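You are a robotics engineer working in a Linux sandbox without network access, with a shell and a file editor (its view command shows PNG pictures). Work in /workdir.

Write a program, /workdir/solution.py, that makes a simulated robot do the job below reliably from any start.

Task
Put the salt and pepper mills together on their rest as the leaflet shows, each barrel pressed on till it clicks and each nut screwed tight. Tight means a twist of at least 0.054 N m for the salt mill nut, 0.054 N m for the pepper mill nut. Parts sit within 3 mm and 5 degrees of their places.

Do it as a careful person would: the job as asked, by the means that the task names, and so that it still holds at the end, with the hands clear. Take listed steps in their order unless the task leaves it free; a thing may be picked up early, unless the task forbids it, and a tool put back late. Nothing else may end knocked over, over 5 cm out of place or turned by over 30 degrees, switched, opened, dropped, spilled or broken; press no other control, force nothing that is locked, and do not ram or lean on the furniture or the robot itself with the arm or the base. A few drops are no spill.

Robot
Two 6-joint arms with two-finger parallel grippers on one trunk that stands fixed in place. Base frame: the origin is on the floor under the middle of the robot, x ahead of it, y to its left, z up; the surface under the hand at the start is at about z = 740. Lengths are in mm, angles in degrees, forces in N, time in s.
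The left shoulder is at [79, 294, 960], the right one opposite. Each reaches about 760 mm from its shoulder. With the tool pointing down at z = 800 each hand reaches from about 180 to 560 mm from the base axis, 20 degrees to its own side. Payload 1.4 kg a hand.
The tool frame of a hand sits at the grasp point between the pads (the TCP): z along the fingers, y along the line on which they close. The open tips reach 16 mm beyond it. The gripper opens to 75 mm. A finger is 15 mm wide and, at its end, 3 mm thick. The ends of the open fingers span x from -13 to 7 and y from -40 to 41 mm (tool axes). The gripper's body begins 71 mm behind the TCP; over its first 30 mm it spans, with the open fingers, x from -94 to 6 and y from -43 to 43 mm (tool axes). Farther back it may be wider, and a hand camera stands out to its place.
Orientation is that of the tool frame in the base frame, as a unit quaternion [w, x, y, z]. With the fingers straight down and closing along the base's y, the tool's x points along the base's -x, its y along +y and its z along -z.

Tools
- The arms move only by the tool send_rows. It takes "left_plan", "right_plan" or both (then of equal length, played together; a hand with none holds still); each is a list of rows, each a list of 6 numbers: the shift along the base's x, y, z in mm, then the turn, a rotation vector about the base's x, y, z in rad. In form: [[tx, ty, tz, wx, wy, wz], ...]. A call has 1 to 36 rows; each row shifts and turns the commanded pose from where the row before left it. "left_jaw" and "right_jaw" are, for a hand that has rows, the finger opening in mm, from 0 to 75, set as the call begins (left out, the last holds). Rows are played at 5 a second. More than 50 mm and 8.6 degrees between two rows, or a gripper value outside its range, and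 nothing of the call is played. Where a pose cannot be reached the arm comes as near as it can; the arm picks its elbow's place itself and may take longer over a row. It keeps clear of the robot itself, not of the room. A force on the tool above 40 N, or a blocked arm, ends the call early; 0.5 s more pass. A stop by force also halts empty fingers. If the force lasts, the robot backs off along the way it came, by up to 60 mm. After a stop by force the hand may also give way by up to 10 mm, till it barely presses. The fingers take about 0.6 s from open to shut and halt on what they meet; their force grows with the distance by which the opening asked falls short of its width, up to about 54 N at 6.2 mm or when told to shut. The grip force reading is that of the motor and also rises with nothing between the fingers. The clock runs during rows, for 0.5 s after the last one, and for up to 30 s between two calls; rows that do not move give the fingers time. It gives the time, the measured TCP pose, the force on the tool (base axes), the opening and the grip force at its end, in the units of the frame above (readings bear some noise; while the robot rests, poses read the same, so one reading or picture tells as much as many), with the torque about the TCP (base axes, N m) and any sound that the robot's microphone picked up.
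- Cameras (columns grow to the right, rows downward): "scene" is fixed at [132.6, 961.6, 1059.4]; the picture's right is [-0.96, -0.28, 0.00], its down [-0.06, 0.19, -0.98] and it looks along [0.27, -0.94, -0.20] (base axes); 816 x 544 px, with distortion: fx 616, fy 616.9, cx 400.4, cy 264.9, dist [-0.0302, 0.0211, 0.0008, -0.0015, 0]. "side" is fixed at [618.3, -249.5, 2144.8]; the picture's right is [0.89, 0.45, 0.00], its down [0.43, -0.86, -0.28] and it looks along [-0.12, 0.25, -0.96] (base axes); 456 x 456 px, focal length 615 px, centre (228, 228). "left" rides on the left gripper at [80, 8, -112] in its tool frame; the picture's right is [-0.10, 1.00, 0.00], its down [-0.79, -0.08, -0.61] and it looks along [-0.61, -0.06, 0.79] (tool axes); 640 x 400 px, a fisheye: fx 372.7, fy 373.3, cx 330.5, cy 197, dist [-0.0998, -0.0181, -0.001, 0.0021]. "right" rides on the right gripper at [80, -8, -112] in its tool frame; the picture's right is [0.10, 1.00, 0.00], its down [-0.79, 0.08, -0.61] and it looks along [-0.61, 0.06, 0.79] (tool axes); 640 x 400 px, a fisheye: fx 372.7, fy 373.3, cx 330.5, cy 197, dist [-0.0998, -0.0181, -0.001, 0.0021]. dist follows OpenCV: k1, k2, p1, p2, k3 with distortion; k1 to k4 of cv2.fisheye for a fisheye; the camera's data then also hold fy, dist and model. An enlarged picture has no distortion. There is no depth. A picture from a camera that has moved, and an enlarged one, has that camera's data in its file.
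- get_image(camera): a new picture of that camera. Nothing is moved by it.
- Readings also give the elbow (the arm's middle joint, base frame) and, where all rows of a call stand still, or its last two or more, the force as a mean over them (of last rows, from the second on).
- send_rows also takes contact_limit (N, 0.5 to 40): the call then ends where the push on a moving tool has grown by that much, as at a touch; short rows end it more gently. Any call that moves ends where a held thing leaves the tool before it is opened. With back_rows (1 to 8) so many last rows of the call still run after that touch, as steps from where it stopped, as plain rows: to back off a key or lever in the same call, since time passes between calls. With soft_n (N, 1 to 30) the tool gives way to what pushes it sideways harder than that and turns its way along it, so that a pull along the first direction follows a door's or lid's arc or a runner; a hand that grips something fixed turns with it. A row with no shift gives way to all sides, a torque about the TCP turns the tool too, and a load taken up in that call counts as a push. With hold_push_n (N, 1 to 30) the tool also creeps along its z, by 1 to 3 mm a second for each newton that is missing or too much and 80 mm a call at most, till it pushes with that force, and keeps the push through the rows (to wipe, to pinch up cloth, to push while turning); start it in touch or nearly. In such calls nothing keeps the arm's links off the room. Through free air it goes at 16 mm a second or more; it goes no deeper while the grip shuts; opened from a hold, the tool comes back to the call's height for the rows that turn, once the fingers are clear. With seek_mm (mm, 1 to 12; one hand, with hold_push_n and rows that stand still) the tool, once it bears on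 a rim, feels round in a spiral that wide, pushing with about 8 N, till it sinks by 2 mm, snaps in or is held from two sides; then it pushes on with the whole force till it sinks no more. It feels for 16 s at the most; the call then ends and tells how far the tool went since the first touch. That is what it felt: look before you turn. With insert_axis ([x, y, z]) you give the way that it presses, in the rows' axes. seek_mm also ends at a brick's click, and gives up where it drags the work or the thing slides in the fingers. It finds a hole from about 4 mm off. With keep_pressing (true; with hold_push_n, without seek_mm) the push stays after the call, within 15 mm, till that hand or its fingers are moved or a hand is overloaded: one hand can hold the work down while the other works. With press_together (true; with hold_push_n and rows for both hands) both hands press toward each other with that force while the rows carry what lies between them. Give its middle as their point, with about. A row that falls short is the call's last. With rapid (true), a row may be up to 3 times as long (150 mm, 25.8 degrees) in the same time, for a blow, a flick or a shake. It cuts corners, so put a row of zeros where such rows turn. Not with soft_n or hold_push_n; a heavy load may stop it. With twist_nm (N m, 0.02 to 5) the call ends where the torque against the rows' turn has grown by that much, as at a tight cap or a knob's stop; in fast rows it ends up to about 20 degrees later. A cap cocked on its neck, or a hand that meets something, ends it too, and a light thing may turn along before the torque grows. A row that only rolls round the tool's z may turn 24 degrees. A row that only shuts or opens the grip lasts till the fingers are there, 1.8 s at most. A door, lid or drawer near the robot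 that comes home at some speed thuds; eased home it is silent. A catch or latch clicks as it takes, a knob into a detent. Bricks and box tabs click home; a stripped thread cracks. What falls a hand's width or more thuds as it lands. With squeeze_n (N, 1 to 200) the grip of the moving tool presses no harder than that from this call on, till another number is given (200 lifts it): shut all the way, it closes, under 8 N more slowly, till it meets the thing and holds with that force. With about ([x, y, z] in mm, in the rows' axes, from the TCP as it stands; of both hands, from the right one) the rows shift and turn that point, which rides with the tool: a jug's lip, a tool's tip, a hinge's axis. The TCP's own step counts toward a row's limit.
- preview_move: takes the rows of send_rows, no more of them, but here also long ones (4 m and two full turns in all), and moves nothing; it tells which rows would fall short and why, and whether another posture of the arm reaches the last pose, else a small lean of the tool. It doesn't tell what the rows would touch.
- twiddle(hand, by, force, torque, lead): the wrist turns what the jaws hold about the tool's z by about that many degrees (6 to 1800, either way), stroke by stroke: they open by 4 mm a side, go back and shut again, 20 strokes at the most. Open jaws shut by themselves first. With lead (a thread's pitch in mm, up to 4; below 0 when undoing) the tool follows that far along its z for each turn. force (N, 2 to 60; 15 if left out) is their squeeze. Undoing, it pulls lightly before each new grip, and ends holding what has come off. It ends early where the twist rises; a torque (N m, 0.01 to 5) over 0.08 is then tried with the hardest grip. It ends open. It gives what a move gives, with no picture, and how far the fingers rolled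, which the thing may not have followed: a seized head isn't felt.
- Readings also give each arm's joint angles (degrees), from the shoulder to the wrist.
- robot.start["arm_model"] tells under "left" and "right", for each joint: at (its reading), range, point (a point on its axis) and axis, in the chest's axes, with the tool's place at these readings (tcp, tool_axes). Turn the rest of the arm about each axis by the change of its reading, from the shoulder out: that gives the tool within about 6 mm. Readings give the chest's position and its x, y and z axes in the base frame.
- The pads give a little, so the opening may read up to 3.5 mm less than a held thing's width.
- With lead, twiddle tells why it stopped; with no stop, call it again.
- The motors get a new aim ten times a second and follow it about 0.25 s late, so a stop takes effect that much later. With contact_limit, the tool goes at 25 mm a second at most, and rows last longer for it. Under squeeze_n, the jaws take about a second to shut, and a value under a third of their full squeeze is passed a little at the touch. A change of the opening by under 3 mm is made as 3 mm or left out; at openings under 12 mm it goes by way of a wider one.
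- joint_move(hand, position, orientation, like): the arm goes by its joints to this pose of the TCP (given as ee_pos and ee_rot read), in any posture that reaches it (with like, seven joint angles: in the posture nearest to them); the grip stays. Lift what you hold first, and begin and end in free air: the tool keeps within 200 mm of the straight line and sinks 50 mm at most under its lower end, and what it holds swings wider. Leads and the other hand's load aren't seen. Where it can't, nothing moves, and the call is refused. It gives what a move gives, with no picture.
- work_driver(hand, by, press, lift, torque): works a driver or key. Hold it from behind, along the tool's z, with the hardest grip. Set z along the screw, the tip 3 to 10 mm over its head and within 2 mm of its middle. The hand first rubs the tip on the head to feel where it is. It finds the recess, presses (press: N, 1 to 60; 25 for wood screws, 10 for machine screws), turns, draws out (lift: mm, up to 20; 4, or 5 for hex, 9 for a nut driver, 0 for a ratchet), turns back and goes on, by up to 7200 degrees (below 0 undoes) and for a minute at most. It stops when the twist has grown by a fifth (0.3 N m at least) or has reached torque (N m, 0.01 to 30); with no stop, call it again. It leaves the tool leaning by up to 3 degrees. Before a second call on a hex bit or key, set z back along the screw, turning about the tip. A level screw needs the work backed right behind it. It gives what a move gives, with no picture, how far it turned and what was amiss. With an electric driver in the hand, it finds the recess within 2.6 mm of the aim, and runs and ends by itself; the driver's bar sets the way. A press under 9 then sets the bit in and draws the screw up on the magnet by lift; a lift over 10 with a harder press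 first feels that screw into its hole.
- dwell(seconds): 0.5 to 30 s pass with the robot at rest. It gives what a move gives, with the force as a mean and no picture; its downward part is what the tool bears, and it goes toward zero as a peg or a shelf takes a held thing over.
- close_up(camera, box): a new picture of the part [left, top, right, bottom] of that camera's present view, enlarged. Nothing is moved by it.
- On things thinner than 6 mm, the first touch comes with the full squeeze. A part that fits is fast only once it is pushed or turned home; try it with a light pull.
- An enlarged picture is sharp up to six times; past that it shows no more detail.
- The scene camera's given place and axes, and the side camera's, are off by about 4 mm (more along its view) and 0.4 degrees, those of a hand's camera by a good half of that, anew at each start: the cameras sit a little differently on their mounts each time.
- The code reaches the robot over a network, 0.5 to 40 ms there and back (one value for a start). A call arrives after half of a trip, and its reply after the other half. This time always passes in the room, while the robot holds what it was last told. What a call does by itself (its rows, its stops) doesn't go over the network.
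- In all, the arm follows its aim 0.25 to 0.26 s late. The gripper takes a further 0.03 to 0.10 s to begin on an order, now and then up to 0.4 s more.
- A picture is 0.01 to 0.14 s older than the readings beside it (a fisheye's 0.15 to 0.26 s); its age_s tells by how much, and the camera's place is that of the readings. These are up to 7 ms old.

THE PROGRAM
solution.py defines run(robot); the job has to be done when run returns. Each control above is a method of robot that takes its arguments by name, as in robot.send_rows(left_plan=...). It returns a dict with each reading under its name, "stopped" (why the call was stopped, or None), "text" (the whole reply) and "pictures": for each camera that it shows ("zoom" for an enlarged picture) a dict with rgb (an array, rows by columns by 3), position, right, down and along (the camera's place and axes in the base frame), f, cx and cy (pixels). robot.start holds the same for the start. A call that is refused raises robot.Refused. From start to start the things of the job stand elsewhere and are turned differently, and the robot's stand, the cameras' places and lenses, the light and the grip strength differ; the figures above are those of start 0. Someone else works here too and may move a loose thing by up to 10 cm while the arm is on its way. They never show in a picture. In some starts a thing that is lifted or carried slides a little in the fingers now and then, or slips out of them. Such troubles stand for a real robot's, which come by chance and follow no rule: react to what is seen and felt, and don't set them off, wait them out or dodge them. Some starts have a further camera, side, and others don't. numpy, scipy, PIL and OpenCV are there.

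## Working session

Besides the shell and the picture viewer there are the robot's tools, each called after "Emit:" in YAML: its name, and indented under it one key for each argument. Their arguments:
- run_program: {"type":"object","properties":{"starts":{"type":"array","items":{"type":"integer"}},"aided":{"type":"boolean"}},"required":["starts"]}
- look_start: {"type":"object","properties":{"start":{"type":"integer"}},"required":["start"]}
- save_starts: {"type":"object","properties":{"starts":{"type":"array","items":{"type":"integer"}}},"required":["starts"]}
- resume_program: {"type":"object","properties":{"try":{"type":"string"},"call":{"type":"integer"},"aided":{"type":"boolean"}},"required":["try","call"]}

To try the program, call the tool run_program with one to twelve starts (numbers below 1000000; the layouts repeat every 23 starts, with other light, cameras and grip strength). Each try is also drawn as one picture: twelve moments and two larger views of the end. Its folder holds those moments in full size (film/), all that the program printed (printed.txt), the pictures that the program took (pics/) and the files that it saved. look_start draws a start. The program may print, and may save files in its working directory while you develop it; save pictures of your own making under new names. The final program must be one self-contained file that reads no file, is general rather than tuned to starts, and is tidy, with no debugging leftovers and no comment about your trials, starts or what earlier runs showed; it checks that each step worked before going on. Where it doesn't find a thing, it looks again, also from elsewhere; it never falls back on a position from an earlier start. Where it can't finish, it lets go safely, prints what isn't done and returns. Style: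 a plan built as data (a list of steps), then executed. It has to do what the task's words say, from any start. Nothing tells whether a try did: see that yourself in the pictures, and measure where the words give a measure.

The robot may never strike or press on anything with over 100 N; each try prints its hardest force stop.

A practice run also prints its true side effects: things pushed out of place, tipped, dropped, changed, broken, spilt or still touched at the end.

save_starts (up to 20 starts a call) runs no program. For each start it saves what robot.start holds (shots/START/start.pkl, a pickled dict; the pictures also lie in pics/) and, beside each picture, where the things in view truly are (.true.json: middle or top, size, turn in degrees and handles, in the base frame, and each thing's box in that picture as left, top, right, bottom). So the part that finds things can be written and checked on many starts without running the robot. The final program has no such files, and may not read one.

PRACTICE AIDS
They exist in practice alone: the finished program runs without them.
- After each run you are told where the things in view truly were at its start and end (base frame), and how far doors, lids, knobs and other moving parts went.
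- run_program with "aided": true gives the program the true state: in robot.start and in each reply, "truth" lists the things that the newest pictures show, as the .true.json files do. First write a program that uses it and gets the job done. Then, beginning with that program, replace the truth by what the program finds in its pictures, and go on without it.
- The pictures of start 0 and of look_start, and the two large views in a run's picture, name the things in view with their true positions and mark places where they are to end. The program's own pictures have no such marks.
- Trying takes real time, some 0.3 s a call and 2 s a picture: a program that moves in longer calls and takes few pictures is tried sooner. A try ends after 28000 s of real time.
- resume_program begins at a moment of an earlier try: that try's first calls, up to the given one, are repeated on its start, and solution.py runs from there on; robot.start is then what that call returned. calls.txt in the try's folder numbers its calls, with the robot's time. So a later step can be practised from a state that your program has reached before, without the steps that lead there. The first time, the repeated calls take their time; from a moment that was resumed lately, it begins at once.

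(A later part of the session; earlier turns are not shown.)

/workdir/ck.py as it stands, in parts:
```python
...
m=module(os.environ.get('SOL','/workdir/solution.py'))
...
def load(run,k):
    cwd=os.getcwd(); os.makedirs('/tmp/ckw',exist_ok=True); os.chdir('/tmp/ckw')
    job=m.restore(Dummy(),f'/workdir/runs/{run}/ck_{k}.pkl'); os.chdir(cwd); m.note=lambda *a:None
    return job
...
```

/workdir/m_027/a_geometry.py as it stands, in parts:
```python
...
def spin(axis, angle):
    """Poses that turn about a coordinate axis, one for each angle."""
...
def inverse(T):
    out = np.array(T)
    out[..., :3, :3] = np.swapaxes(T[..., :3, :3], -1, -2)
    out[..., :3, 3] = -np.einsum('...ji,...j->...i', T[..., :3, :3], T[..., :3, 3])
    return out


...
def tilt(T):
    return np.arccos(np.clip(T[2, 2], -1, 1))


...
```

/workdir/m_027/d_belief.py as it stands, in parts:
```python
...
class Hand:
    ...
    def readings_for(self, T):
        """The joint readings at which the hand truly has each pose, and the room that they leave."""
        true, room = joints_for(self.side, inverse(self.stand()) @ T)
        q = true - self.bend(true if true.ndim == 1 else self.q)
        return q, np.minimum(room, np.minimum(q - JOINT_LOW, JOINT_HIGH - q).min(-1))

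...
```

```bash
cd /workdir && cat lg.sh lr.sh tr.sh; ./lr.sh 027_start57 160 254 'observe|key' 260 | head -120
```

```text
#!/bin/bash
# lg.sh run step [max lines]
sed -n "/===== $2 /,\$p" /workdir/runs/$1/log.txt | grep -v "^  File\|^    [a-z~^]\|^     *[~^]" | cut -c1-140 | grep -v "${4:-zzzz}" | head -${3:-100}
#!/bin/bash
# lr.sh run from to [exclude]
awk -F'[][]' -v a=$2 -v b=$3 '$2>=a && $2<=b' /workdir/runs/$1/log.txt | grep -v "${4:-zzzz}" | sed -E 's/ +/ /g; s/\[ /[/g' | cut -c1-${5:-150}
#!/bin/bash
# tr.sh RUN : troubles of all starts
for d in /workdir/runs/$1_start*; do awk -v s=${d##*start} '/=====/{k=$3} /TROUBLE|thud|crack|Traceback|END [a-z]/{sub(/TROUBLE /,""); l=substr($0,index($0,"]")+2); if(l!=p) print "s" s, "k" k, substr($0,1,'${2:-130}'); p=l}' $d/log.txt; done
[163] v74 r see rest 0.79 s2 n159 d[-0.1 -0.4 -0.4 -0. -0. ] 
[163] v75 l see rest 0.69 s1 n186 d[0.5 -0.1 0.3 0.1 -0.1] 
[163] v76 r see foot 0.74 s1 n190 d[-0.4 -0.8 0.5 -0.1 0. ] 
[163] key 48.0 now 48.5 peak 11 next 8 world -20.1
[163] v77 l see foot 0.68 s2 n449 d[-0.5 0.4 0.6 -0. 0.1] 
[163] key 48.0 now 48.0 peak 33 next 13 world -20.1
[163] SEATED pepper foot [-0. -0.2 0.2] tilt 0.1 TRUE rest(519.0,86.0,750.0 y90.0 t0) foot(510.0,136.0,767.0 y161.0 t0)
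[163] ===== 5 fit the salt mill's shaft clock 240 real 488 cpu 53
[163] PLAN shaft at [590.6 -173.2 827.6] right pitch 24 bearing 270 pick 0.0 total 0.1
[166] v78 r see shaft 0.78 s9 n392 d[1.3 0.3 -0.7 -0.1 0. ] 
[166] key 5.0 now 5.0 peak 14 next 3 world 98.6
[168] v79 r see shaft 0.77 s17 n382 d[0.8 0.7 -1.1 -0.6 2.5] MOVED
[168] key 5.0 now 5.0 peak 16 next 3 world 98.8
[176] grip shaft 5.2 force [-2.5 -0.6 1.8] pads on part [-0.2 -1.5 73.9]
[180] v80 r see shaft 0.72 s20 n180 d[-2.9 -0.3 -1.2 -0.2 1.3] 
[180] place 0.023200605581337193 True [504. 28.2 755.9]
[181] WATCH cost 0.9 dist 300 from vertical 69 own 38 apart 82
[184] v81 r see rest 0.85 s1 n212 d[0.4 0.1 0.1 0.2 -0.1] 
[184] v82 l see rest 0.72 s3 n159 d[-0.2 -0.2 -1.3 0.2 -0.1] 
[184] v83 r see shaft 0.69 s7 n183 d[0.7 -0.2 -1.3 0. -0.6] MOVED
[184] v84 l see shaft 0.66 s6 n190 d[-0. 4. 0.1 3.7 -2.8] MOVED
[184] v85 r see shaft 0.66 s6 n195 d[0.6 -1.5 -0.4 -1.2 0.1] 
[184] v85 r see foot 0.69 s10 n419 d[-0.6 0.3 0.6 -0.2 0.1] 
[184] key 74.0 now 74.0 peak 13 next 4 world 149.8
[184] v86 l see foot 0.71 s10 n394 d[-0.2 1.4 0.3 -0.2 0. ] 
[184] key 74.0 now 73.5 peak 26 next 6 world 149.8
[184] line_up miss [0.4 -1.8 5.4] turn [2.3 -3.3 -2.9]
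[184] TROUBLE a pose is beyond the reach of the right arm
[187] v87 r see rest 0.89 s2 n255 d[-0. -0.1 -0.3 0.1 0. ] 
[187] v87 r see shaft 0.67 s4 n194 d[-0.7 -0.6 0.6 -0.3 0.5] 
[187] place inf True [503.9 28.1 756. ]
[187] TROUBLE the shaft cannot be brought anywhere as it is held
[190] v88 r see rest 0.89 s2 n257 d[-0.2 0.1 -0.2 0.1 0. ] 
[190] v88 r see shaft 0.68 s2 n196 d[-0.6 -0.4 0.4 -0.2 0.4] 
[190] place inf True [504. 28.1 756. ]
[190] TROUBLE the shaft cannot be brought anywhere as it is held
[193] v89 r see rest 0.90 s2 n266 d[0.4 0.1 -0. 0.1 -0. ] 
[193] v89 r see shaft 0.66 s2 n197 d[-0.4 -0.3 0.3 -0.1 0.3] 
[193] place inf True [504. 28.1 755.9]
[193] TROUBLE the shaft cannot be brought anywhere as it is held
[196] v90 r see rest 0.89 s6 n273 d[-0. 0.5 0.2 0.1 -0. ] 
[196] v90 r see shaft 0.66 s1 n197 d[-0.4 -0.3 0.2 -0.2 0.2] 
[196] place inf True [504. 28.1 755.9]
[196] TROUBLE the shaft cannot be brought anywhere as it is held
[199] v91 r see rest 0.89 s1 n279 d[0.2 0.1 -0.1 0. 0. ] 
[199] v91 r see shaft 0.66 s1 n198 d[-0.3 -0.3 0.2 -0.1 0.1] 
[199] place inf True [504. 28.1 755.9]
[199] TROUBLE the shaft cannot be brought anywhere as it is held
[202] v92 r see rest 0.88 s0 n284 d[0. -0.1 -0. 0. 0. ] 
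[202] v92 r see shaft 0.66 s2 n198 d[-0.3 -0.3 0.2 -0.2 0.1] 
[202] place inf True [504. 28.1 755.9]
[202] TROUBLE the shaft cannot be brought anywhere as it is held
[205] v93 r see rest 0.88 s2 n283 d[0.2 -0.1 0.1 0. -0. ] 
[205] v93 r see shaft 0.66 s1 n194 d[-0.3 -0.2 0.2 -0.1 0.1] 
[205] place inf True [504. 28.1 755.9]
[205] TROUBLE the shaft cannot be brought anywhere as it is held
[208] v94 r see rest 0.88 s0 n284 d[-0. 0. -0.1 0. 0. ] 
[208] v94 r see shaft 0.66 s1 n198 d[-0.2 -0.2 0.2 -0.1 0.1] 
[208] place inf True [504. 28.1 755.9]
[208] TROUBLE the shaft cannot be brought anywhere as it is held
[211] v95 r see rest 0.88 s2 n289 d[-0.3 -0.1 -0. 0. 0. ] 
[211] v95 r see shaft 0.66 s1 n196 d[-0.2 -0.1 0.1 -0.1 0.1] 
[211] place inf True [504. 28.1 755.9]
[211] TROUBLE the shaft cannot be brought anywhere as it is held
[215] v96 r see rest 0.88 s1 n302 d[0.1 -0.2 0.1 0. -0. ] 
[215] v96 r see shaft 0.68 s1 n200 d[-0.2 -0.2 0.2 -0.2 0. ] 
[215] place inf True [504. 28.1 755.9]
[215] TROUBLE the shaft cannot be brought anywhere as it is held
[218] v97 r see rest 0.89 s0 n300 d[0.1 -0. 0.1 0.1 0. ] 
[218] v97 r see shaft 0.68 s1 n196 d[-0.2 -0.2 0.2 -0.2 -0. ] 
[218] place inf True [504. 28.1 755.9]
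[218] TROUBLE the shaft cannot be brought anywhere as it is held
[221] v98 r see rest 0.88 s0 n300 d[0. 0. -0. 0. 0.] 
[221] v98 r see shaft 0.68 s1 n198 d[-0.2 -0.2 0.1 -0.2 0. ] 
[221] place inf True [504. 28.1 755.9]
[221] TROUBLE the shaft cannot be brought anywhere as it is held
[224] v99 r see rest 0.88 s0 n300 d[0. 0. 0. 0. 0.] 
[224] v99 r see shaft 0.69 s1 n194 d[-0.2 -0.2 0.1 -0.2 -0. ] 
[224] place inf True [504. 28.1 755.9]
[224] TROUBLE the shaft cannot be brought anywhere as it is held
[224] END the shaft cannot be brought anywhere as it is held
[224] ===== 26 take the hands away clock 352 real 688 cpu 93
[229] v100 r see rest 0.86 s1 n274 d[0. 0.2 0.2 0.1 -0. ] 
[229] v100 r see shaft 0.65 s3 n195 d[-0. -0.2 0.1 -0.4 -0.2] 
[231] lower 8.0 p0 miss [-0.2 0.1 1. ] F [-0.5 -0.2 0.4]
[232] lower 5.5 p0 miss [-0.4 0.6 0.9] F [1.2 -0.1 -0.6]
[233] lower 3.0 p0 miss [-0. 0.8 1.8] F [-0.6 0.4 -0.3]
[234] lower 0.5 p0 miss [-0.8 -0.2 0.9] F [0.8 0. -1.2]
[235] lower -2.0 p0 miss [-0.7 -0.1 2.5] F [-0.2 -0.9 4.4]
[236] lower -4.5 p0 miss [-0.7 -0. 5. ] F [-0.2 -1.4 3.8]
[237] lower -3.1 p1 miss [-0.6 -0.1 3.7] F [0.3 0.6 3. ]
[238] lower -2.8 p2 miss [-0.6 -0.4 3.1] F [-0.2 -0.6 3.3]
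[239] lower -3.2 p3 miss [-0.5 -0.8 3.5] F [0. 0.3 4.9]
[243] v101 r see rest 0.84 s1 n227 d[0.5 0.3 0.5 0. -0.1] 
[243] v101 r see shaft 0.07 s1 n420 d[0.1 -0.3 0.1 -0.1 -0. ] 
[244] v102 r see rest 0.82 s0 n264 d[-0. -0.1 0. 0. -0. ] 
[244] v102 r see shaft 0.08 s1 n426 d[0.4 -0.2 0.1 -0.2 -0.2] 
[244] TROUBLE the shaft is not where it should be
[247] v103 r see barrel 0.75 s3 n472 d[0.7 -2.9 -0.3 -0.2 -0. ] 
[247] v103 r see head 0.96 s6 n135 d[-0.6 0.4 1.2 0.2 0.2] 
[247] key 20.5 now 60.0 peak 1 next 1 world 20.5
[247] v103 r see foot 0.55 s8 n388 d[1.4 2.3 -0.8 -0.3 0.3] 
[247] key 48.0 now 47.0 peak 8 next 5 world -20.0
[247] v103 r see head 0.72 s4 n131 d[-0.9 -0.3 0.5 0. 0. ] 
[247] key 13.0 now 58.5 peak 3 next 0 world 13.0
[247] v103 r see collar 0.70 s0 n230 d[-0.1 -0.2 0.3 -0.1 -0.1] 
[247] v103 r see nut 0.61 s2 n166 d[0.5 1.2 -1.5 -0. -0.2] 
[247] v103 r see sleeve 0.64 s1 n214 d[-0.1 -0.4 0.3 -0.2 -0.1] 
[249] v104 r see collar 0.68 s3 n259 d[-1.4 -1.3 -1.3 -0.3 0.2] 
[249] v104 r see nut 0.75 s0 n174 d[-0. 0.6 -0.5 -0.2 0. ] 
[249] v104 r see sleeve 0.71 s2 n221 d[0.1 0.2 -0.6 -0.5 -0. ] 
[251] v105 r see barrel 0.74 s2 n468 d[-1.1 -1.8 0.4 -0.2 0. ] 
[251] v105 r see head 0.95 s0 n135 d[-0.2 -0. 0.2 0.1 0.1] 
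[251] key 20.5 now 65.5 peak 1 next 0 world 20.5
[251] v105 r see foot 0.52 s3 n395 d[1.5 1.4 -0.9 -0.3 0.1] 
[251] key 48.0 now 102.5 peak 8 next 7 world -20.0
[251] v105 r see head 0.71 s1 n129 d[-0.2 0.1 -0. 0. 0. ] 
[251] key 13.0 now 58.0 peak 3 next 0 world 13.0
[251] v105 r see collar 0.66 s1 n188 d[-0.3 -0.1 0.5 -0.1 -0.2] 
[251] v105 r see collar 0.64 s1 n211 d[0.1 0.1 -0.1 0.1 -0.4] 
```

View /workdir/runs/027_start57/film.png

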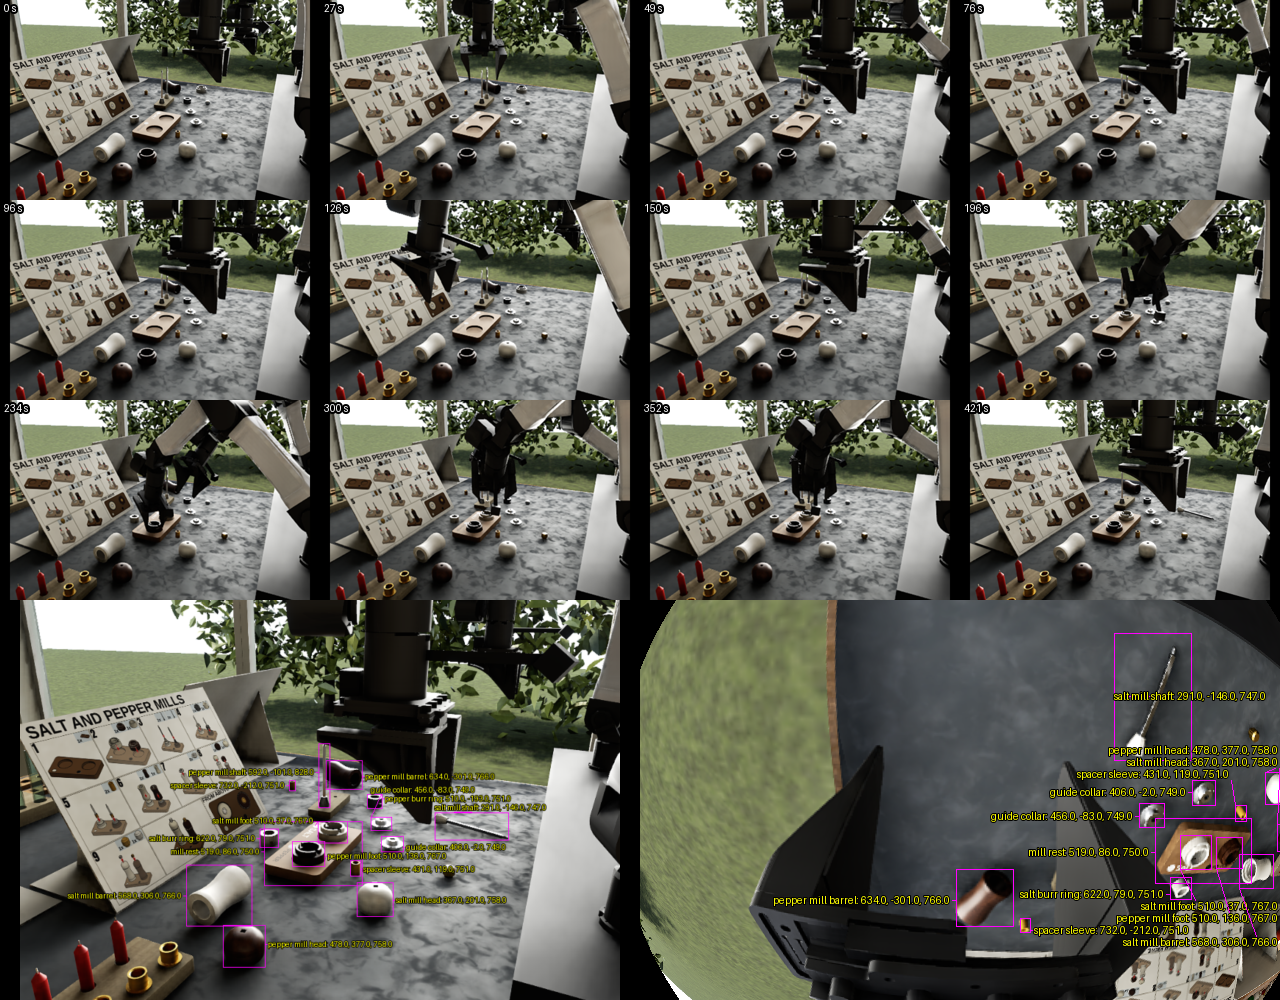

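```bash
cd /workdir && cat ck.py; ls runs/027_start57 | head -40; cat m/d_belief.py
```

```text
# load a checkpoint offline: m,job=load('026_start31',22)
import sys,os,pickle,numpy as np
from replay import module
m=module(os.environ.get('SOL','/workdir/solution.py'))
class Dummy:
    class Refused(Exception): pass
    start={'pictures':{}}
def load(run,k):
    cwd=os.getcwd(); os.makedirs('/tmp/ckw',exist_ok=True); os.chdir('/tmp/ckw')
    job=m.restore(Dummy(),f'/workdir/runs/{run}/ck_{k}.pkl'); os.chdir(cwd); m.note=lambda *a:None
    return job
def show(job):
    for t in job.scene.things: print(t.kind,t.centre.round(),round(m.tilt(t.pose)/m.DEG))
import cv2,glob
from tapio import load as tapload
def view_at(run,call):
    calls=tapload(run,False); files=sorted(glob.glob(f'/workdir/runs/{run}/pics/*_zoom.png'),key=lambda f:int(os.path.basename(f).split('_')[0]))
    n=sum(c[0]=='close_up' for c in calls); files=files[-n:]; k=sum(c[0]=='close_up' for c in calls[:call+1])-1
    assert calls[call][0]=='close_up'
    p=dict(calls[call][2]['pictures']['zoom'],rgb=cv2.imread(files[k])[...,::-1].copy()); return m.View(p)
busy.png
calls.txt
ck_0.pkl
ck_1.pkl
ck_2.pkl
ck_26.pkl
ck_3.pkl
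ck_4.pkl
ck_5.pkl
film
film.png
log.txt
pics
printed.txt
solution.py
tap.pkl
v
from c_vision import *


# ---------------------------------------------------------------- what is believed about arms and things

def spread(x, y, z, roll_deg, pitch_deg, yaw_deg):
    """The covariance of a twist with these standard deviations."""
    return np.diag(np.square([x, y, z, roll_deg * DEG, pitch_deg * DEG, yaw_deg * DEG]))


def turned(T, covariance):
    """A twist's covariance, taken from the frame T to the frame that T is given in."""
    return adjoint(T) @ covariance @ adjoint(T).T


class Belief:
    """A Kalman filter over the errors of the arms, the cameras and the things' poses."""

    def __init__(self):
        self.covariance = np.zeros((0, 0))
        self.members = []

    def enrol(self, member, covariance):
        first = len(self.covariance)
        self.covariance = block_diag(self.covariance, covariance)
        self.members.append(member)
        return slice(first, len(self.covariance))

    def rows(self, columns):
        return np.eye(len(self.covariance))[columns]

    def replace(self, columns, rows, noise=0.0):
        """The errors in these columns become rows @ (all errors), plus noise."""
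        self.covariance[columns] = rows @ self.covariance
        self.covariance[:, columns] = self.covariance @ rows.T
        self.covariance[columns, columns] += noise

    def update(self, H, information, pull):
        """Takes in a measurement of H @ (all errors), given in information form."""
        PH = self.covariance @ H.T
        gain = PH @ np.linalg.inv(np.eye(len(H)) + information @ H @ PH)
        P = self.covariance - gain @ information @ PH.T
        self.covariance = (P + P.T) / 2
        change = gain @ pull
        for member in self.members:
            member.correct(change[member.columns])


class Frame:
    """A pose on a parent frame (None is the room), known up to a small twist in its own axes."""

    def __init__(self, belief, parent, local, covariance):
        self.belief, self.parent, self.local = belief, parent, local
        self.columns = belief.enrol(self, covariance)

    @property
    def pose(self):
        return self.parent.pose @ self.local if self.parent else self.local

    def sensitivity(self):
        """The twist of this frame that each of the filter's errors causes."""
        own = self.belief.rows(self.columns)
        return own + adjoint(inverse(self.local)) @ self.parent.sensitivity() if self.parent else own

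    def seen_from(self, other):
        """The pose in the other frame, and its sensitivity."""
        if other is None:
            return self.pose, self.sensitivity()
        T = inverse(other.pose) @ self.pose
        return T, self.sensitivity() - adjoint(inverse(T)) @ other.sensitivity()

    def correct(self, twist):
        self.local = self.local @ from_twist(twist)

    def reset(self, parent, local, covariance):
        self.parent, self.local = parent, local
        self.belief.replace(self.columns, 0 * self.belief.rows(self.columns), covariance)

    def hang_on(self, parent):
        self.local, rows = self.seen_from(parent)
        self.parent = parent
        self.belief.replace(self.columns, rows)

    def loosen(self, covariance):
        self.belief.covariance[self.columns, self.columns] += covariance

    def confine(self, other, point, axis, value, deviation):
        """Takes in that a point of this frame has the given coordinate in the other frame."""
        T, rows = self.seen_from(other)
        along = T[axis, :3]
        miss = value - along @ point - T[axis, 3]
        self.belief.update(np.r_[along, np.cross(point, along)][None] @ rows, np.eye(1) / deviation ** 2, [miss / deviation ** 2])


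class Hand:
    """Where a hand truly is, given its joint readings.

    The errors are a twist of the arm's stand and, for each joint, an offset, a flex for each N m of load,
    a play, and a drift that takes up the remainder and changes as the arm moves.
    """
    parent = None
    USUAL = np.array([[0, 0, -3, 0, -0.4, 0], [0] * 6, [0, 0.03, 0.05, 0.45, 1, 0.5], [0.13, 0, 0, 0, 0, 0], [0] * 6])
    UNSURE = np.array([[9, 6, 4, 0.5, 0.5, 0.6], [0.3, 0.5, 0.5, 1.7, 1.7, 2.5], [0.01, 0.04, 0.05, 0.3, 0.4, 0.5],
                       [0.05, 0.02, 0.02, 0.03, 0.05, 0.05], [0.07, 0.04, 0.05, 0.12, 0.12, 0.15]])
    UNITS = np.where(np.arange(30).reshape(5, 6) < 3, 1, DEG)

    def __init__(self, belief, side, q):
        self.belief, self.side, self.q = belief, side, q
        self.errors, self.slack = self.USUAL * self.UNITS, np.zeros(6)
        self.columns = belief.enrol(self, np.diag((self.UNSURE * self.UNITS).ravel() ** 2))
        self.pose = self.at(q)

    def correct(self, change):
        self.errors = self.errors + change.reshape(5, 6)
        self.pose = self.at(self.q)

    def stand(self):
        pivot = shift(*shoulder(self.side))
        return pivot @ from_twist(self.errors[0]) @ inverse(pivot)

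    def causes(self, q):
        return np.array([np.ones(6), gravity_torques(self.side, q), -self.slack, np.ones(6)])

    def bend(self, q):
        return (self.errors[1:] * self.causes(q)).sum(0)

    def at(self, q):
        return self.stand() @ forward(self.side, q + self.bend(q))

    def readings_for(self, T):
        """The joint readings at which the hand truly has each pose, and the room that they leave."""
        true, room = joints_for(self.side, inverse(self.stand()) @ T)
        q = true - self.bend(true if true.ndim == 1 else self.q)
        return q, np.minimum(room, np.minimum(q - JOINT_LOW, JOINT_HIGH - q).min(-1))

    def sensitivity(self):
        twists = joint_twists(self.side, self.q + self.bend(self.q))
        blocks = [adjoint(shift(*shoulder(self.side)))] + [twists * cause for cause in self.causes(self.q)]
        return adjoint(inverse(self.pose) @ self.stand()) @ np.hstack(blocks) @ self.belief.rows(self.columns)

    def follow(self, path):
        """Takes in that the joints went along this path."""
        start = self.q
        for q in path:
            self.slack, self.q = np.clip(self.slack + (q - self.q) / (0.13 * DEG), -1, 1), q
        kept = np.exp(-0.01 - np.linalg.norm(self.q - start) / (25 * DEG))
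        self.errors[4] *= kept
        self.drift(kept, 1 - kept ** 2)
        self.pose = self.at(self.q)

    def drift(self, kept, added):
        """Keeps a part of the drift's error, and adds so many times its usual variance."""
        columns = slice(self.columns.stop - 6, self.columns.stop)
        self.belief.replace(columns, kept * self.belief.rows(columns), added * np.diag((self.UNSURE[4] * DEG) ** 2))


def camera_mount(side):
    m = SIDES[side]
    return shift(79.5, -7.9 * m, -112.5) @ spin(2, -0.1 * m) @ spin(1, -37.7 * DEG) @ spin(2, np.pi / 2)


def joint_readings(side, reply):
    """The joint angles, sharpened by the pose that is read beside them."""
    q = np.delete(reply[f'{side}_joint angles'], 2) * DEG
    rotation = Rotation.from_quat(np.roll(reply[f'{side}_ee_rot'], -1)).as_matrix()
    miss = step_between(forward(side, q), pose(reply[f'{side}_ee_pos'], rotation))
    weights = np.repeat([1 / 0.12, 1 / 0.0008], 3)
    system = np.r_[jacobian(side, q) * weights[:, None], np.eye(6) / 0.0006]
    return q + np.linalg.lstsq(system, np.r_[miss * weights, np.zeros(6)], rcond=None)[0]


def step_between(A, B):
    """The shift and the turn from A to B, in base axes."""
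    return np.r_[B[:3, 3] - A[:3, 3], Rotation.from_matrix(B[:3, :3] @ A[:3, :3].T).as_rotvec()]


def model_error(T, points):
    """How far a fit to these edge samples can be off because the shape is not exact."""
    centre = points.mean(0)
    size = max(4.0, np.sqrt(((points - centre) ** 2).sum(1).mean()))
    depth = (inverse(T)[:3, 3] - centre) * 0.08 / size
    return turned(shift(*centre), block_diag(0.1 ** 2 * np.eye(3) + np.outer(depth, depth), (0.15 / size) ** 2 * np.eye(3)))
```

```bash
cd /workdir && cat m/a_geometry.py; cat dev.py
```

```text
"""Put the salt and pepper mills together on their rest.

The hand cameras find the parts by fitting edge models to enlarged pictures. The same fits calibrate
the soft arms as they work. The job is a list of steps; each is planned, done and then checked by eye.
Lengths are in mm, forces in N and angles in rad unless a name says otherwise.
"""
import itertools
import re
from collections import Counter, namedtuple
from contextlib import contextmanager, suppress

import cv2
import numpy as np
from scipy.linalg import block_diag
from scipy.ndimage import gaussian_filter1d
from scipy.spatial import ConvexHull, cKDTree
from scipy.spatial.distance import cdist
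from scipy.spatial.transform import Rotation

DEG = np.pi / 180
TABLE = 740.0
UP = np.array([0.0, 0.0, 1.0])


class Trouble(Exception):
    """A move or a check did not come out as planned."""


class NoPath(Trouble):
    """An arm has no free way to a pose, and has not moved."""


class Slip(Trouble):
    """A move was ended because the fingers lost their hold."""


class Hopeless(Exception):
    """Trying again would not help."""


# ---------------------------------------------------------------- rigid motions

def unit(v):
    return v / (np.linalg.norm(v, axis=-1, keepdims=True) + 1e-12)


def wrap(angle, period=2 * np.pi):
    return (angle + period / 2) % period - period / 2


def spin(axis, angle):
    """Poses that turn about a coordinate axis, one for each angle."""
    angle = np.asarray(angle, float)
    i, j = (axis + 1) % 3, (axis + 2) % 3
    out = np.zeros(angle.shape + (4, 4))
    out[..., axis, axis] = out[..., 3, 3] = 1
    out[..., i, i] = out[..., j, j] = np.cos(angle)
    out[..., j, i] = np.sin(angle)
    out[..., i, j] = -np.sin(angle)
    return out


def shift(x=0.0, y=0.0, z=0.0):
    """Poses that shift, one for each set of distances."""
    x, y, z = np.broadcast_arrays(x, y, z)
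    out = np.zeros(x.shape + (4, 4)) + np.eye(4)
    out[..., 0, 3], out[..., 1, 3], out[..., 2, 3] = x, y, z
    return out


def pose(position, rotation):
    out = np.eye(4)
    out[:3, :3], out[:3, 3] = rotation, position
    return out


def inverse(T):
    out = np.array(T)
    out[..., :3, :3] = np.swapaxes(T[..., :3, :3], -1, -2)
    out[..., :3, 3] = -np.einsum('...ji,...j->...i', T[..., :3, :3], T[..., :3, 3])
    return out


def carry(T, points):
    """The points as moved by each pose."""
    return points @ np.swapaxes(T[..., :3, :3], -1, -2) + T[..., None, :3, 3]


def from_twist(x):
    return pose(x[:3], cv2.Rodrigues(np.array(x[3:], float))[0])


def to_twist(T):
    return np.r_[T[:3, 3], Rotation.from_matrix(T[:3, :3]).as_rotvec()]


def adjoint(T):
    """Takes a small twist from the frame T to the frame that T is given in."""
    out = np.zeros((6, 6))
    out[:3, :3] = out[3:, 3:] = T[:3, :3]
    out[:3, 3:] = np.cross(T[:3, 3], T[:3, :3].T).T
    return out


def between(A, B, part):
    """The pose that lies this part of the way from A to B."""
    return A @ from_twist(to_twist(inverse(A) @ B) * part)


def aligned(T, axis):
    """T, turned about its origin by the least angle that puts its z along the axis."""
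    turn = np.cross(T[:3, 2], axis)
    turn = unit(turn) * np.arctan2(np.linalg.norm(turn), T[:3, 2] @ axis)
    return pose(T[:3, 3], cv2.Rodrigues(turn)[0] @ T[:3, :3])


def swung(centre, angle):
    """The motions that turn things about the upright line through the centre, one for each angle."""
    return shift(*centre) @ spin(2, angle) @ shift(*-centre)


def tilt(T):
    return np.arccos(np.clip(T[2, 2], -1, 1))


def heading(T):
    return np.arctan2(T[1, 0], T[0, 0])


def tool_turn(yaw, pitch):
    """The tool pointing down, then leant by pitch toward the direction yaw."""
    return spin(2, yaw) @ spin(1, np.pi - pitch)


# ---------------------------------------------------------------- the arms' build

SIDES = {'left': -1, 'right': 1}
JOINT_LOW = np.array([-148, -88, 2, -88, 2, -118]) * DEG
JOINT_HIGH = np.array([173, 118, 175, 88, 178, 118]) * DEG
STIFFNESS = np.array([80, 80, 80, 11, 10, 10]) * 1000.0
UPPER_ARM, FOREARM, WRIST, HAND = 264.0, np.array([-60.0, 0, 245]), 74.0, np.array([44.0, 0, 166.5])
MASSES = (0, 1.47, 1.0, 0.47, 0.4, 0.6)


def shoulder(side):
    return np.array([60.0, -300.0 * SIDES[side], 960.0])


def links(side, q):
    """The frames of the six joints and of the tool, for each set of joint angles."""
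    m = SIDES[side]
    frames = [shift(*shoulder(side)) @ spin(2, m * q[..., 0])]
    frames.append(frames[-1] @ shift(x=20) @ spin(1, q[..., 1]))
    frames.append(frames[-1] @ shift(z=UPPER_ARM) @ spin(1, q[..., 2]))
    frames.append(frames[-1] @ shift(*FOREARM) @ spin(1, q[..., 3]))
    frames.append(frames[-1] @ shift(z=WRIST) @ spin(0, m * (q[..., 4] - np.pi / 2)))
    frames.append(frames[-1] @ spin(2, m * q[..., 5]))
    frames.append(frames[-1] @ shift(*HAND))
    return frames


def forward(side, q):
    return links(side, q)[-1]


def joint_twists(side, q):
    """One column for each joint: the twist, in base axes about the origin, that a turn of it gives."""
    m = SIDES[side]
    frames = links(side, q)
    axes = np.array([s * F[:3, k] for F, k, s in zip(frames, (2, 1, 1, 1, 0, 2), (m, 1, 1, 1, m, m))])
    return np.r_[np.cross([F[:3, 3] for F in frames[:6]], axes).T, axes.T]


def jacobian(side, q):
    """One column for each joint: the shift of the TCP and the turn of the tool, in base axes."""
    return adjoint(shift(*-forward(side, q)[:3, 3])) @ joint_twists(side, q)


def rises(side, q, point):
    """How fast each joint raises a point of the hand."""
    return (adjoint(shift(*-carry(forward(side, q), point[None])[0])) @ joint_twists(side, q))[2]


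def gravity_torques(side, q):
    at = [F[:3, 3] for F in links(side, q)]
    centres = [at[0], (at[1] + at[2]) / 2, (at[2] + at[3]) / 2, 0.3 * at[3] + 0.7 * at[4], at[4],
               carry(forward(side, q), np.array([[-38.0, 0, -100]]))[0]]
    twists = joint_twists(side, q)
    rise = twists[2] + np.cross(twists[3:].T[None], np.array(centres)[:, None])[..., 2]
    return -9.81e-3 * (np.tril(rise) * np.array(MASSES)[:, None]).sum(0)


def joints_for(side, T):
    """Joint angles for each tool pose, and the room that they leave: below 0 it is out of reach."""
    m = SIDES[side]
    wrist = T[..., :3, 3] - T[..., :3, :3] @ HAND - shoulder(side)
    swing = np.arctan2(wrist[..., 1], wrist[..., 0])
    L = spin(2, -swing) @ T
    nod = np.arctan2(L[..., 0, 2], L[..., 2, 2]) % (2 * np.pi)
    out = np.hypot(wrist[..., 0], wrist[..., 1]) - 20 - WRIST * np.sin(nod)
    high = wrist[..., 2] - WRIST * np.cos(nod)
    length = np.linalg.norm(FOREARM)
    cosine = (out ** 2 + high ** 2 - UPPER_ARM ** 2 - length ** 2) / (2 * UPPER_ARM * length)
    bend = np.arccos(np.clip(cosine, -1, 1))
    q2 = np.arctan2(out, high) - np.arctan2(length * np.sin(bend), UPPER_ARM + length * np.cos(bend))
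    q3 = bend + np.arctan2(-FOREARM[0], FOREARM[2])
    q = np.stack([m * swing, q2, q3, nod - q2 - q3, np.pi / 2 - m * np.arcsin(np.clip(L[..., 1, 2], -1, 1)),
                  m * np.arctan2(L[..., 1, 0], L[..., 1, 1])], -1)
    room = np.minimum(q - JOINT_LOW, JOINT_HIGH - q).min(-1)
    return q, np.minimum(room, np.where(cosine < 1, 0.6 * (bend - 6 * DEG), -1))
# ---- development harness (never part of the final program)
import pickle, time, sys, io, os, traceback
np.set_printoptions(precision=1,suppress=True,linewidth=220)
T0=time.time(); LOG=None; STATE=dict(view=None,n=0,im=None,tap=None)
def log(*a):
    global LOG
    if LOG is None: LOG=open('log.txt','w')
    t=STATE['tap']; print(f"[{t.n if t else 0}]",*a,file=LOG,flush=True)
class Tap:
    def __init__(s,robot,n=0):
        s.robot=robot; s.start=robot.start; s.Refused=robot.Refused; s.f=open('tap.pkl','wb'); s.n=n; s.t={}; STATE['tap']=s; s.clock=0
        s.put('start',{},robot.start)
    def put(s,name,kw,r):
        r=dict(r); r['pictures']={k:dict(v,rgb=None) for k,v in r.get('pictures',{}).items()}
        pickle.dump((name,kw,r),s.f); s.f.flush()
    def __getattr__(s,name):
        def call(**kw):
            t=time.time(); r=getattr(s.robot,name)(**kw); s.n+=1; a=s.t.setdefault(name,[0,0]); a[0]+=1; a[1]+=round(time.time()-t,1)
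            s.put(name,kw,r); s.clock=r.get('clock',s.clock)
            if r.get('truth'): STATE['truth']=r['truth']
            extra=[l for l in r['text'].split('\n') if re.search('sound|click|thud|crack|leant|reach|slid|left the|heard',l)]
            if r['stopped'] or (extra and name!='preview_move'): log('!!',name,r['stopped'],' | '.join(extra)[:300])
            return r
        return call
def canvas(view):
    if STATE['view'] is not view:
        STATE['view']=view; STATE['n']+=1; STATE['im']=(255*(view.rgb[...,::-1]/255.)**.7).astype(np.uint8).copy(); STATE['row']=0
    return STATE['im']
def draw(view,T,points,col,text=None):
    im=canvas(view)
    for u in view.project(carry(T,points)): im[max(0,min(639,int(u[1]+.5))):int(u[1]+2.5),max(0,int(u[0]+.5)):int(u[0]+2.5)]=col
    if text: STATE['row']+=1; cv2.putText(im,text,(4,640-20*STATE['row']+10),0,.65,(0,255,255),2)
    os.makedirs('v',exist_ok=True); cv2.imwrite(f"v/{STATE['n']:03d}.jpg",im,[cv2.IMWRITE_JPEG_QUALITY,85])
def tw(x): return np.r_[x[:3],np.degrees(x[3:])]
def truth(near,radius=45):
    t=STATE.get('truth') or []
    if isinstance(t,dict): t=t.get('things',[])
    return ' '.join(f"{x['name'].split()[-1]}({x['centre'][0]},{x['centre'][1]},{x['centre'][2]} y{x['yaw']} t{x['tilt']})" for x in t if 'centre' in x and np.hypot(*(np.array(x['centre'][:2])-near[:2]))<radius)
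def note(tag,*a):
    if tag=='TROUBLE': STATE['troubles']=STATE.get('troubles',0)+1
    if tag=='observe':
        arm,view,thing,F,moved=a; d=step_between(thing.pose,arm.camera.pose@F.pose)
        draw(view,F.pose,F.points,(0,255,0) if F.support>.3 else (0,0,255),f'{thing.kind} {F.support:.2f}')
        log(f"v{STATE['n']} {arm.side[0]} see {thing.kind} {F.support:.2f} s{F.surprise:.0f} n{len(F.points)} d{tw(d)[:5]}",'MOVED' if moved else '')
    elif tag=='key':
        view,thing,T,votes=a; draw(view,T,thing.shape.key_edges(inverse(T)[:3,3],thing.key).points,(255,0,255))
        v=np.roll(votes,-votes.argmax()); log(f"    key {thing.key/DEG:.1f} now {votes.argmax()*.5:.1f} peak {votes.max():.0f} next {v[16:-16].max():.0f} world {heading(thing.keyed_pose)/DEG:.1f}")
    elif tag=='inspect':
        hint,best,close=a; canvas(close); draw(close,np.eye(4),np.zeros((0,3)),0,f'hint {hint.kind} {hint.support:.2f}')
        log(f"v{STATE['n']} inspect {hint.kind} {hint.support:.2f} at {hint.pose[:2,3]} ->",[(b.kind,round(float(b.support),2),round(float(b.evidence),1)) for b in best[:3]])
    elif tag=='things':
        for t in sorted(a[0].scene.things,key=lambda t:t.kind): log('THING',t.kind,t.centre,f'key {heading(t.keyed_pose)/DEG:.0f} sup',np.round(t.supports,2).tolist(),f'tone {t.tone:.2f}',np.round(t.tones,2).tolist())
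        for arm in a[0].arms: log(arm.side,*(arm.hand.errors/Hand.UNITS)[:2],arm.camera.local[:3,3])
        cv2.imwrite('busy.png',cv2.resize(np.clip(a[0].scene.busy.reshape(66,-1)*2500,0,255).astype(np.uint8)[::-1,::-1],None,fx=5,fy=5,interpolation=0))
    elif tag=='plan':
        part,arm,g,c1,c=a; log(f'PLAN {part.kind} at {part.centre} {arm.side} pitch {PITCHES[tuple(g)]/DEG:.0f} bearing {BEARINGS[tuple(g)]/DEG:.0f} pick {c1:.1f} total {c:.1f}')
    elif tag=='grip':
        arm,part=a; log('grip',part.kind,arm.opening,'force',arm.wrench[:3],'pads on part',carry(inverse(part.pose)@arm.hand.pose,GRIP_POINT[None])[0])
    elif tag=='lower':
        arm,h,T,push=a; log(f'  lower {h:.1f} p{push:.0f} miss',arm.miss(T,arm.held.local[:3,3]),'F',arm.wrench[:3])
    elif tag=='line_up':
        arm,T,part=a; log('line_up miss',arm.miss(T,part.local[:3,3]),'turn',tw(step_between(T,arm.hand.pose))[3:])
    elif tag=='wiggle': log('  wiggle',f'{a[1]:.1f} -> {a[2]:.1f}',a[0].wrench[:3])
    elif tag=='stroke': c=a[0]; log(f'STROKE hold {c[0].side} pitch {np.degrees(np.arccos(-c[1][2,2])):.0f} turn pitch {np.degrees(np.arccos(-c[3][2,2])):.0f} angle {c[4]/DEG:.0f} merit {a[1]:.0f}')
    elif tag=='watch':
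        idle,cost,T,point,arm=a; s1=point-(T@idle.camera.local)[:3,3]; s2=point-arm.camera.pose[:3,3]
        log(f'WATCH cost {cost:.1f} dist {np.linalg.norm(s1):.0f} from vertical {np.degrees(np.arccos(-unit(s1)[2])):.0f} own {np.degrees(np.arccos(-unit(s2)[2])):.0f} apart {np.degrees(np.arccos(unit(s1)@unit(s2))):.0f}')
    elif tag=='step':
        job,step,tries=a; k=PLAN.index(step)
        if not tries: checkpoint(job,k)
        if not tries or STATE.get('k')!=k: log('=====',k,step.words,f'clock {STATE["tap"].clock:.0f} real {time.time()-T0:.0f} cpu {time.process_time():.0f}')
        STATE['k']=k
        if time.time()-T0>STATE.get('limit',1e9): raise Hopeless('time is up')
    elif tag=='met': log('met',a[1])
    elif tag=='seated':
        job,mill,part=a; log('SEATED',mill.name,part.kind,tw(to_twist(inverse(job.seat_pose(mill,part.kind))@part.pose))[:3],f'tilt {tilt(part.pose)/DEG:.1f}','TRUE',truth(part.centre))
    else: log(tag,*a)
class Pk(pickle.Pickler):
    def persistent_id(s,o):
        if isinstance(o,Tap): return ('tap',)
        if o is STATE['tap'].Refused: return ('refused',)
        if o is Trouble: return ('cls','Trouble')
        if isinstance(o,type) and globals().get(o.__name__) is o and o.__name__ in ('Job','Mill','Scene','Belief','Thing','Frame','Hand','Arm','Planner','Place'): return ('cls',o.__name__)
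        if isinstance(o,(Hull,Lathe)): return ('shape',[k for k,v in SHAPES.items() if v is o][0])
class Un(pickle.Unpickler):
    def persistent_load(s,p): return STATE['tap'].Refused if p[0]=='refused' else STATE['tap'] if p[0]=='tap' else globals()[p[1]] if p[0]=='cls' else SHAPES[p[1]]
def checkpoint(job,name):
    for arm in job.arms: arm.reply=dict(arm.reply,pictures={})
    with open(f'ck_{name}.pkl','wb') as f: pickle.dump(STATE['tap'].n,f); Pk(f).dump(job)
def restore(robot,path):
    f=open(path,'rb'); n=pickle.load(f); Tap(robot,n); job=Un(f).load()
    return job
```

```bash
cd /workdir && cat > /tmp/t.py <<'E'
from ck import *
np.set_printoptions(precision=1,suppress=True,linewidth=200)
calls=tapload('027_start57',False)
for i in range(174,190):
    n,kw,r=calls[i]
    print(i,n,r.get('right_joint angles'),r.get('right_ee_pos'),r.get('left_ee_pos'), len(kw.get('right_plan',[])), len(kw.get('left_plan',[])))
job=load('027_start57',26)
arm=job.arms[0]; part=arm.held
print(arm.hand.q/m.DEG, part.pose, part.key/m.DEG, m.tilt(part.pose)/m.DEG)
goal=job.goal(job.mills['salt'],'shaft')
poses = goal.pose @ m.TURNS @ m.spin(2, -part.key)
T=poses@m.inverse(part.local)
for mo in [np.eye(4),*goal.motions]:
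    q,room=arm.hand.readings_for(mo@T)
    print(mo[2,3],(room/m.DEG))
print(q/m.DEG)
E
OMP_NUM_THREADS=1 python3 - < /tmp/t.py; sed -n 1,400p m/b_shapes.py | grep -n "Handling" -A16 | head -60
```

```text
174 send_rows [13.8, 60.3, 0.0, 46.8, 48.9, 90.2, 4.9] [601.7, -164.0, 838.4] [255.5, 375.3, 994.3] 1 0
175 send_rows [13.8, 60.4, 0.0, 46.6, 48.9, 90.4, 5.2] [602.7, -163.8, 839.0] [255.5, 375.3, 994.3] 1 0
176 send_rows [14.0, 61.0, 0.0, 45.3, 49.8, 90.4, 5.4] [602.6, -161.6, 839.1] [255.5, 375.3, 994.2] 6 0
177 send_rows [14.0, 62.2, 0.0, 39.8, 56.2, 90.4, 5.4] [597.2, -162.6, 851.2] [255.5, 375.3, 994.2] 9 0
178 send_rows [14.1, 63.1, 0.0, 36.7, 59.1, 90.4, 5.4] [595.4, -162.4, 856.9] [255.3, 375.1, 994.1] 7 0
179 send_rows [14.0, 62.9, 0.0, 36.2, 59.9, 90.4, 5.4] [594.4, -163.1, 860.2] [255.3, 375.1, 994.1] 5 0
180 close_up None None None 0 0
181 send_rows [36.7, 55.7, 0.0, 42.3, 54.5, 87.9, -0.4] [506.6, 39.4, 900.9] [255.2, 375.1, 994.0] 19 0
182 send_rows [36.7, 55.7, 0.0, 42.3, 54.5, 87.9, -0.4] [506.4, 39.4, 900.6] [435.3, 158.4, 894.5] 0 19
183 close_up None None None 0 0
184 close_up None None None 0 0
185 send_rows [36.7, 55.7, 0.0, 42.4, 54.5, 87.9, -0.4] [506.5, 39.3, 900.5] [435.3, 158.4, 894.4] 4 0
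186 send_rows [36.7, 55.7, 0.0, 42.4, 54.5, 87.9, -0.4] [506.4, 39.3, 900.5] [435.2, 158.5, 894.4] 0 4
187 close_up None None None 0 0
188 send_rows [36.7, 55.7, 0.0, 42.4, 54.4, 87.9, -0.4] [506.0, 39.4, 899.9] [435.2, 158.5, 894.5] 4 0
189 send_rows [36.7, 55.7, 0.0, 42.5, 54.4, 87.9, -0.4] [506.0, 39.4, 899.8] [435.2, 158.5, 894.5] 0 4
[36.9 57.6 41.4 55.5 87.9 -0.4] [[ -0.5  -0.9  -0.  497.4]
 [  0.9  -0.5  -0.   24.7]
 [ -0.   -0.    1.  794.3]
 [  0.    0.    0.    1. ]] 4.5 1.0807216262873416
0.0 [-57.3 -57.3 -57.3 -57.3 -57.3 -57.3 -57.3 -57.3 -57.3   5.1   8.8  10.8  11.7  11.8  11.    9.2   6.  -57.3 -57.3 -57.3 -57.3 -57.3 -57.3 -57.3 -57.3 -57.3 -57.3 -57.3 -57.3 -57.3 -57.9 -57.7 -57.3
 -57.3 -57.3 -57.3]
28.4 [-57.3 -57.3 -57.3 -57.3 -57.3 -57.3 -57.3 -57.3 -57.3 -57.3  -0.2   4.4   6.    6.1   4.9   1.2 -57.3 -57.3 -57.3 -57.3 -57.3 -57.3 -57.3 -57.3 -57.3 -57.3 -57.3 -57.3 -57.3 -57.3 -57.9 -57.7 -57.3
 -57.3 -57.3 -57.3]
56.8 [-57.3 -57.3 -57.3 -57.3 -57.3 -57.3 -57.3 -57.3 -57.3 -57.3 -57.3 -57.3 -57.3 -57.3 -57.3 -57.3 -57.3 -57.3 -57.3 -57.3 -57.3 -57.3 -57.3 -57.3 -57.3 -57.3 -57.3 -57.3 -57.3 -57.3 -57.9 -57.6 -57.3
 -57.3 -57.3 -57.3]
[[  38.1   71.7   13.8  105.2  105.1  128.8]
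 [  38.3   71.4   13.8  102.3  107.1  118.7]
 [  38.4   71.1   13.8   99.1  108.6  108.4]
 [  38.5   70.8   13.8   95.5  109.4   97.8]
 [  38.5   70.5   13.8   91.9  109.6   87.1]
 [  38.5   70.3   13.8   88.2  109.    76.4]
 [  38.4   70.1   13.8   84.6  107.8   65.7]
 [  38.2   69.9   13.8   81.4  105.9   55.2]
 [  38.    69.8   13.8   78.5  103.5   44.9]
 [  37.8   69.7   13.8   76.1  100.6   34.7]
 [  37.5   69.6   13.8   74.2   97.3   24.8]
 [  37.1   69.5   13.8   73.    93.7   15.1]
 [  36.8   69.5   13.8   72.3   89.9    5.4]
 [  36.4   69.5   13.8   72.3   86.    -4.2]
 [  36.1   69.5   13.8   72.9   82.3  -13.9]
 [  35.8   69.6   13.8   74.1   78.6  -23.6]
 [  35.5   69.6   13.8   75.9   75.3  -33.6]
 [  35.2   69.8   13.8   78.3   72.3  -43.7]
 [  35.    69.9   13.8   81.2   69.9  -54.1]
 [  34.8   70.1   13.8   84.4   67.9  -64.7]
 [  34.7   70.3   13.8   88.    66.7  -75.5]
 [  34.6   70.5   13.8   91.7   66.1  -86.3]
 [  34.6   70.8   13.8   95.4   66.2  -97.1]
 [  34.7   71.1   13.8   99.    67.  -107.8]
 [  34.8   71.4   13.8  102.3   68.5 -118.2]
 [  35.    71.7   13.8  105.2   70.5 -128.4]
 [  35.2   72.    13.8  107.7   73.  -138.3]
 [  35.4   72.2   13.8  109.7   75.9 -147.9]
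 [  35.7   72.4   13.8  111.2   79.1 -157.2]
 [  36.    72.5   13.8  112.2   82.5 -166.4]
 [  36.4   72.5   13.8  112.7   86.  -175.4]
 [  36.7   72.5   13.8  112.7   89.6  175.6]
 [  37.    72.5   13.8  112.2   93.1  166.6]
 [  37.3   72.4   13.8  111.2   96.6  157.5]
 [  37.6   72.2   13.8  109.7   99.7  148.2]
 [  37.9   72.    13.8  107.7  102.6  138.6]]
278:Handling = namedtuple('Handling', 'seat entries slides sits grips width')
279-PARTS = {
280:    'foot': Handling(0, [(7, 'rest')], 3, 2.4, (17.5, 6), 54),
281:    'shaft': Handling(0.7, [(12, 'foot')], 2.5, 2.4, (72, 72), 6),
282:    'ring': Handling(16, [(12, 'foot')], 4.3, 2.4, (20.5, 2), 34),
283:    'sleeve': Handling(27.5, [(124, 'shaft')], 35, 2.4, (15, 7), 15),
284:    'barrel': Handling(20, [(8, 'foot')], 9.5, 9.5, (46, 46), 46),
285:    'collar': Handling(97, [(54, 'shaft'), (7, 'barrel')], 3.5, 2.4, (20, -1.5), 28),
286:    'head': Handling(107, [(44, 'shaft')], 5, 2.4, (14, 12), 52),
287:    'nut': Handling(143, [(8, 'head')], 5.9, 7.3, (12, 8), 19.6),
288-}
289-HOVER, RECESS, SHAFT_TIP = 40, 7, 151
```

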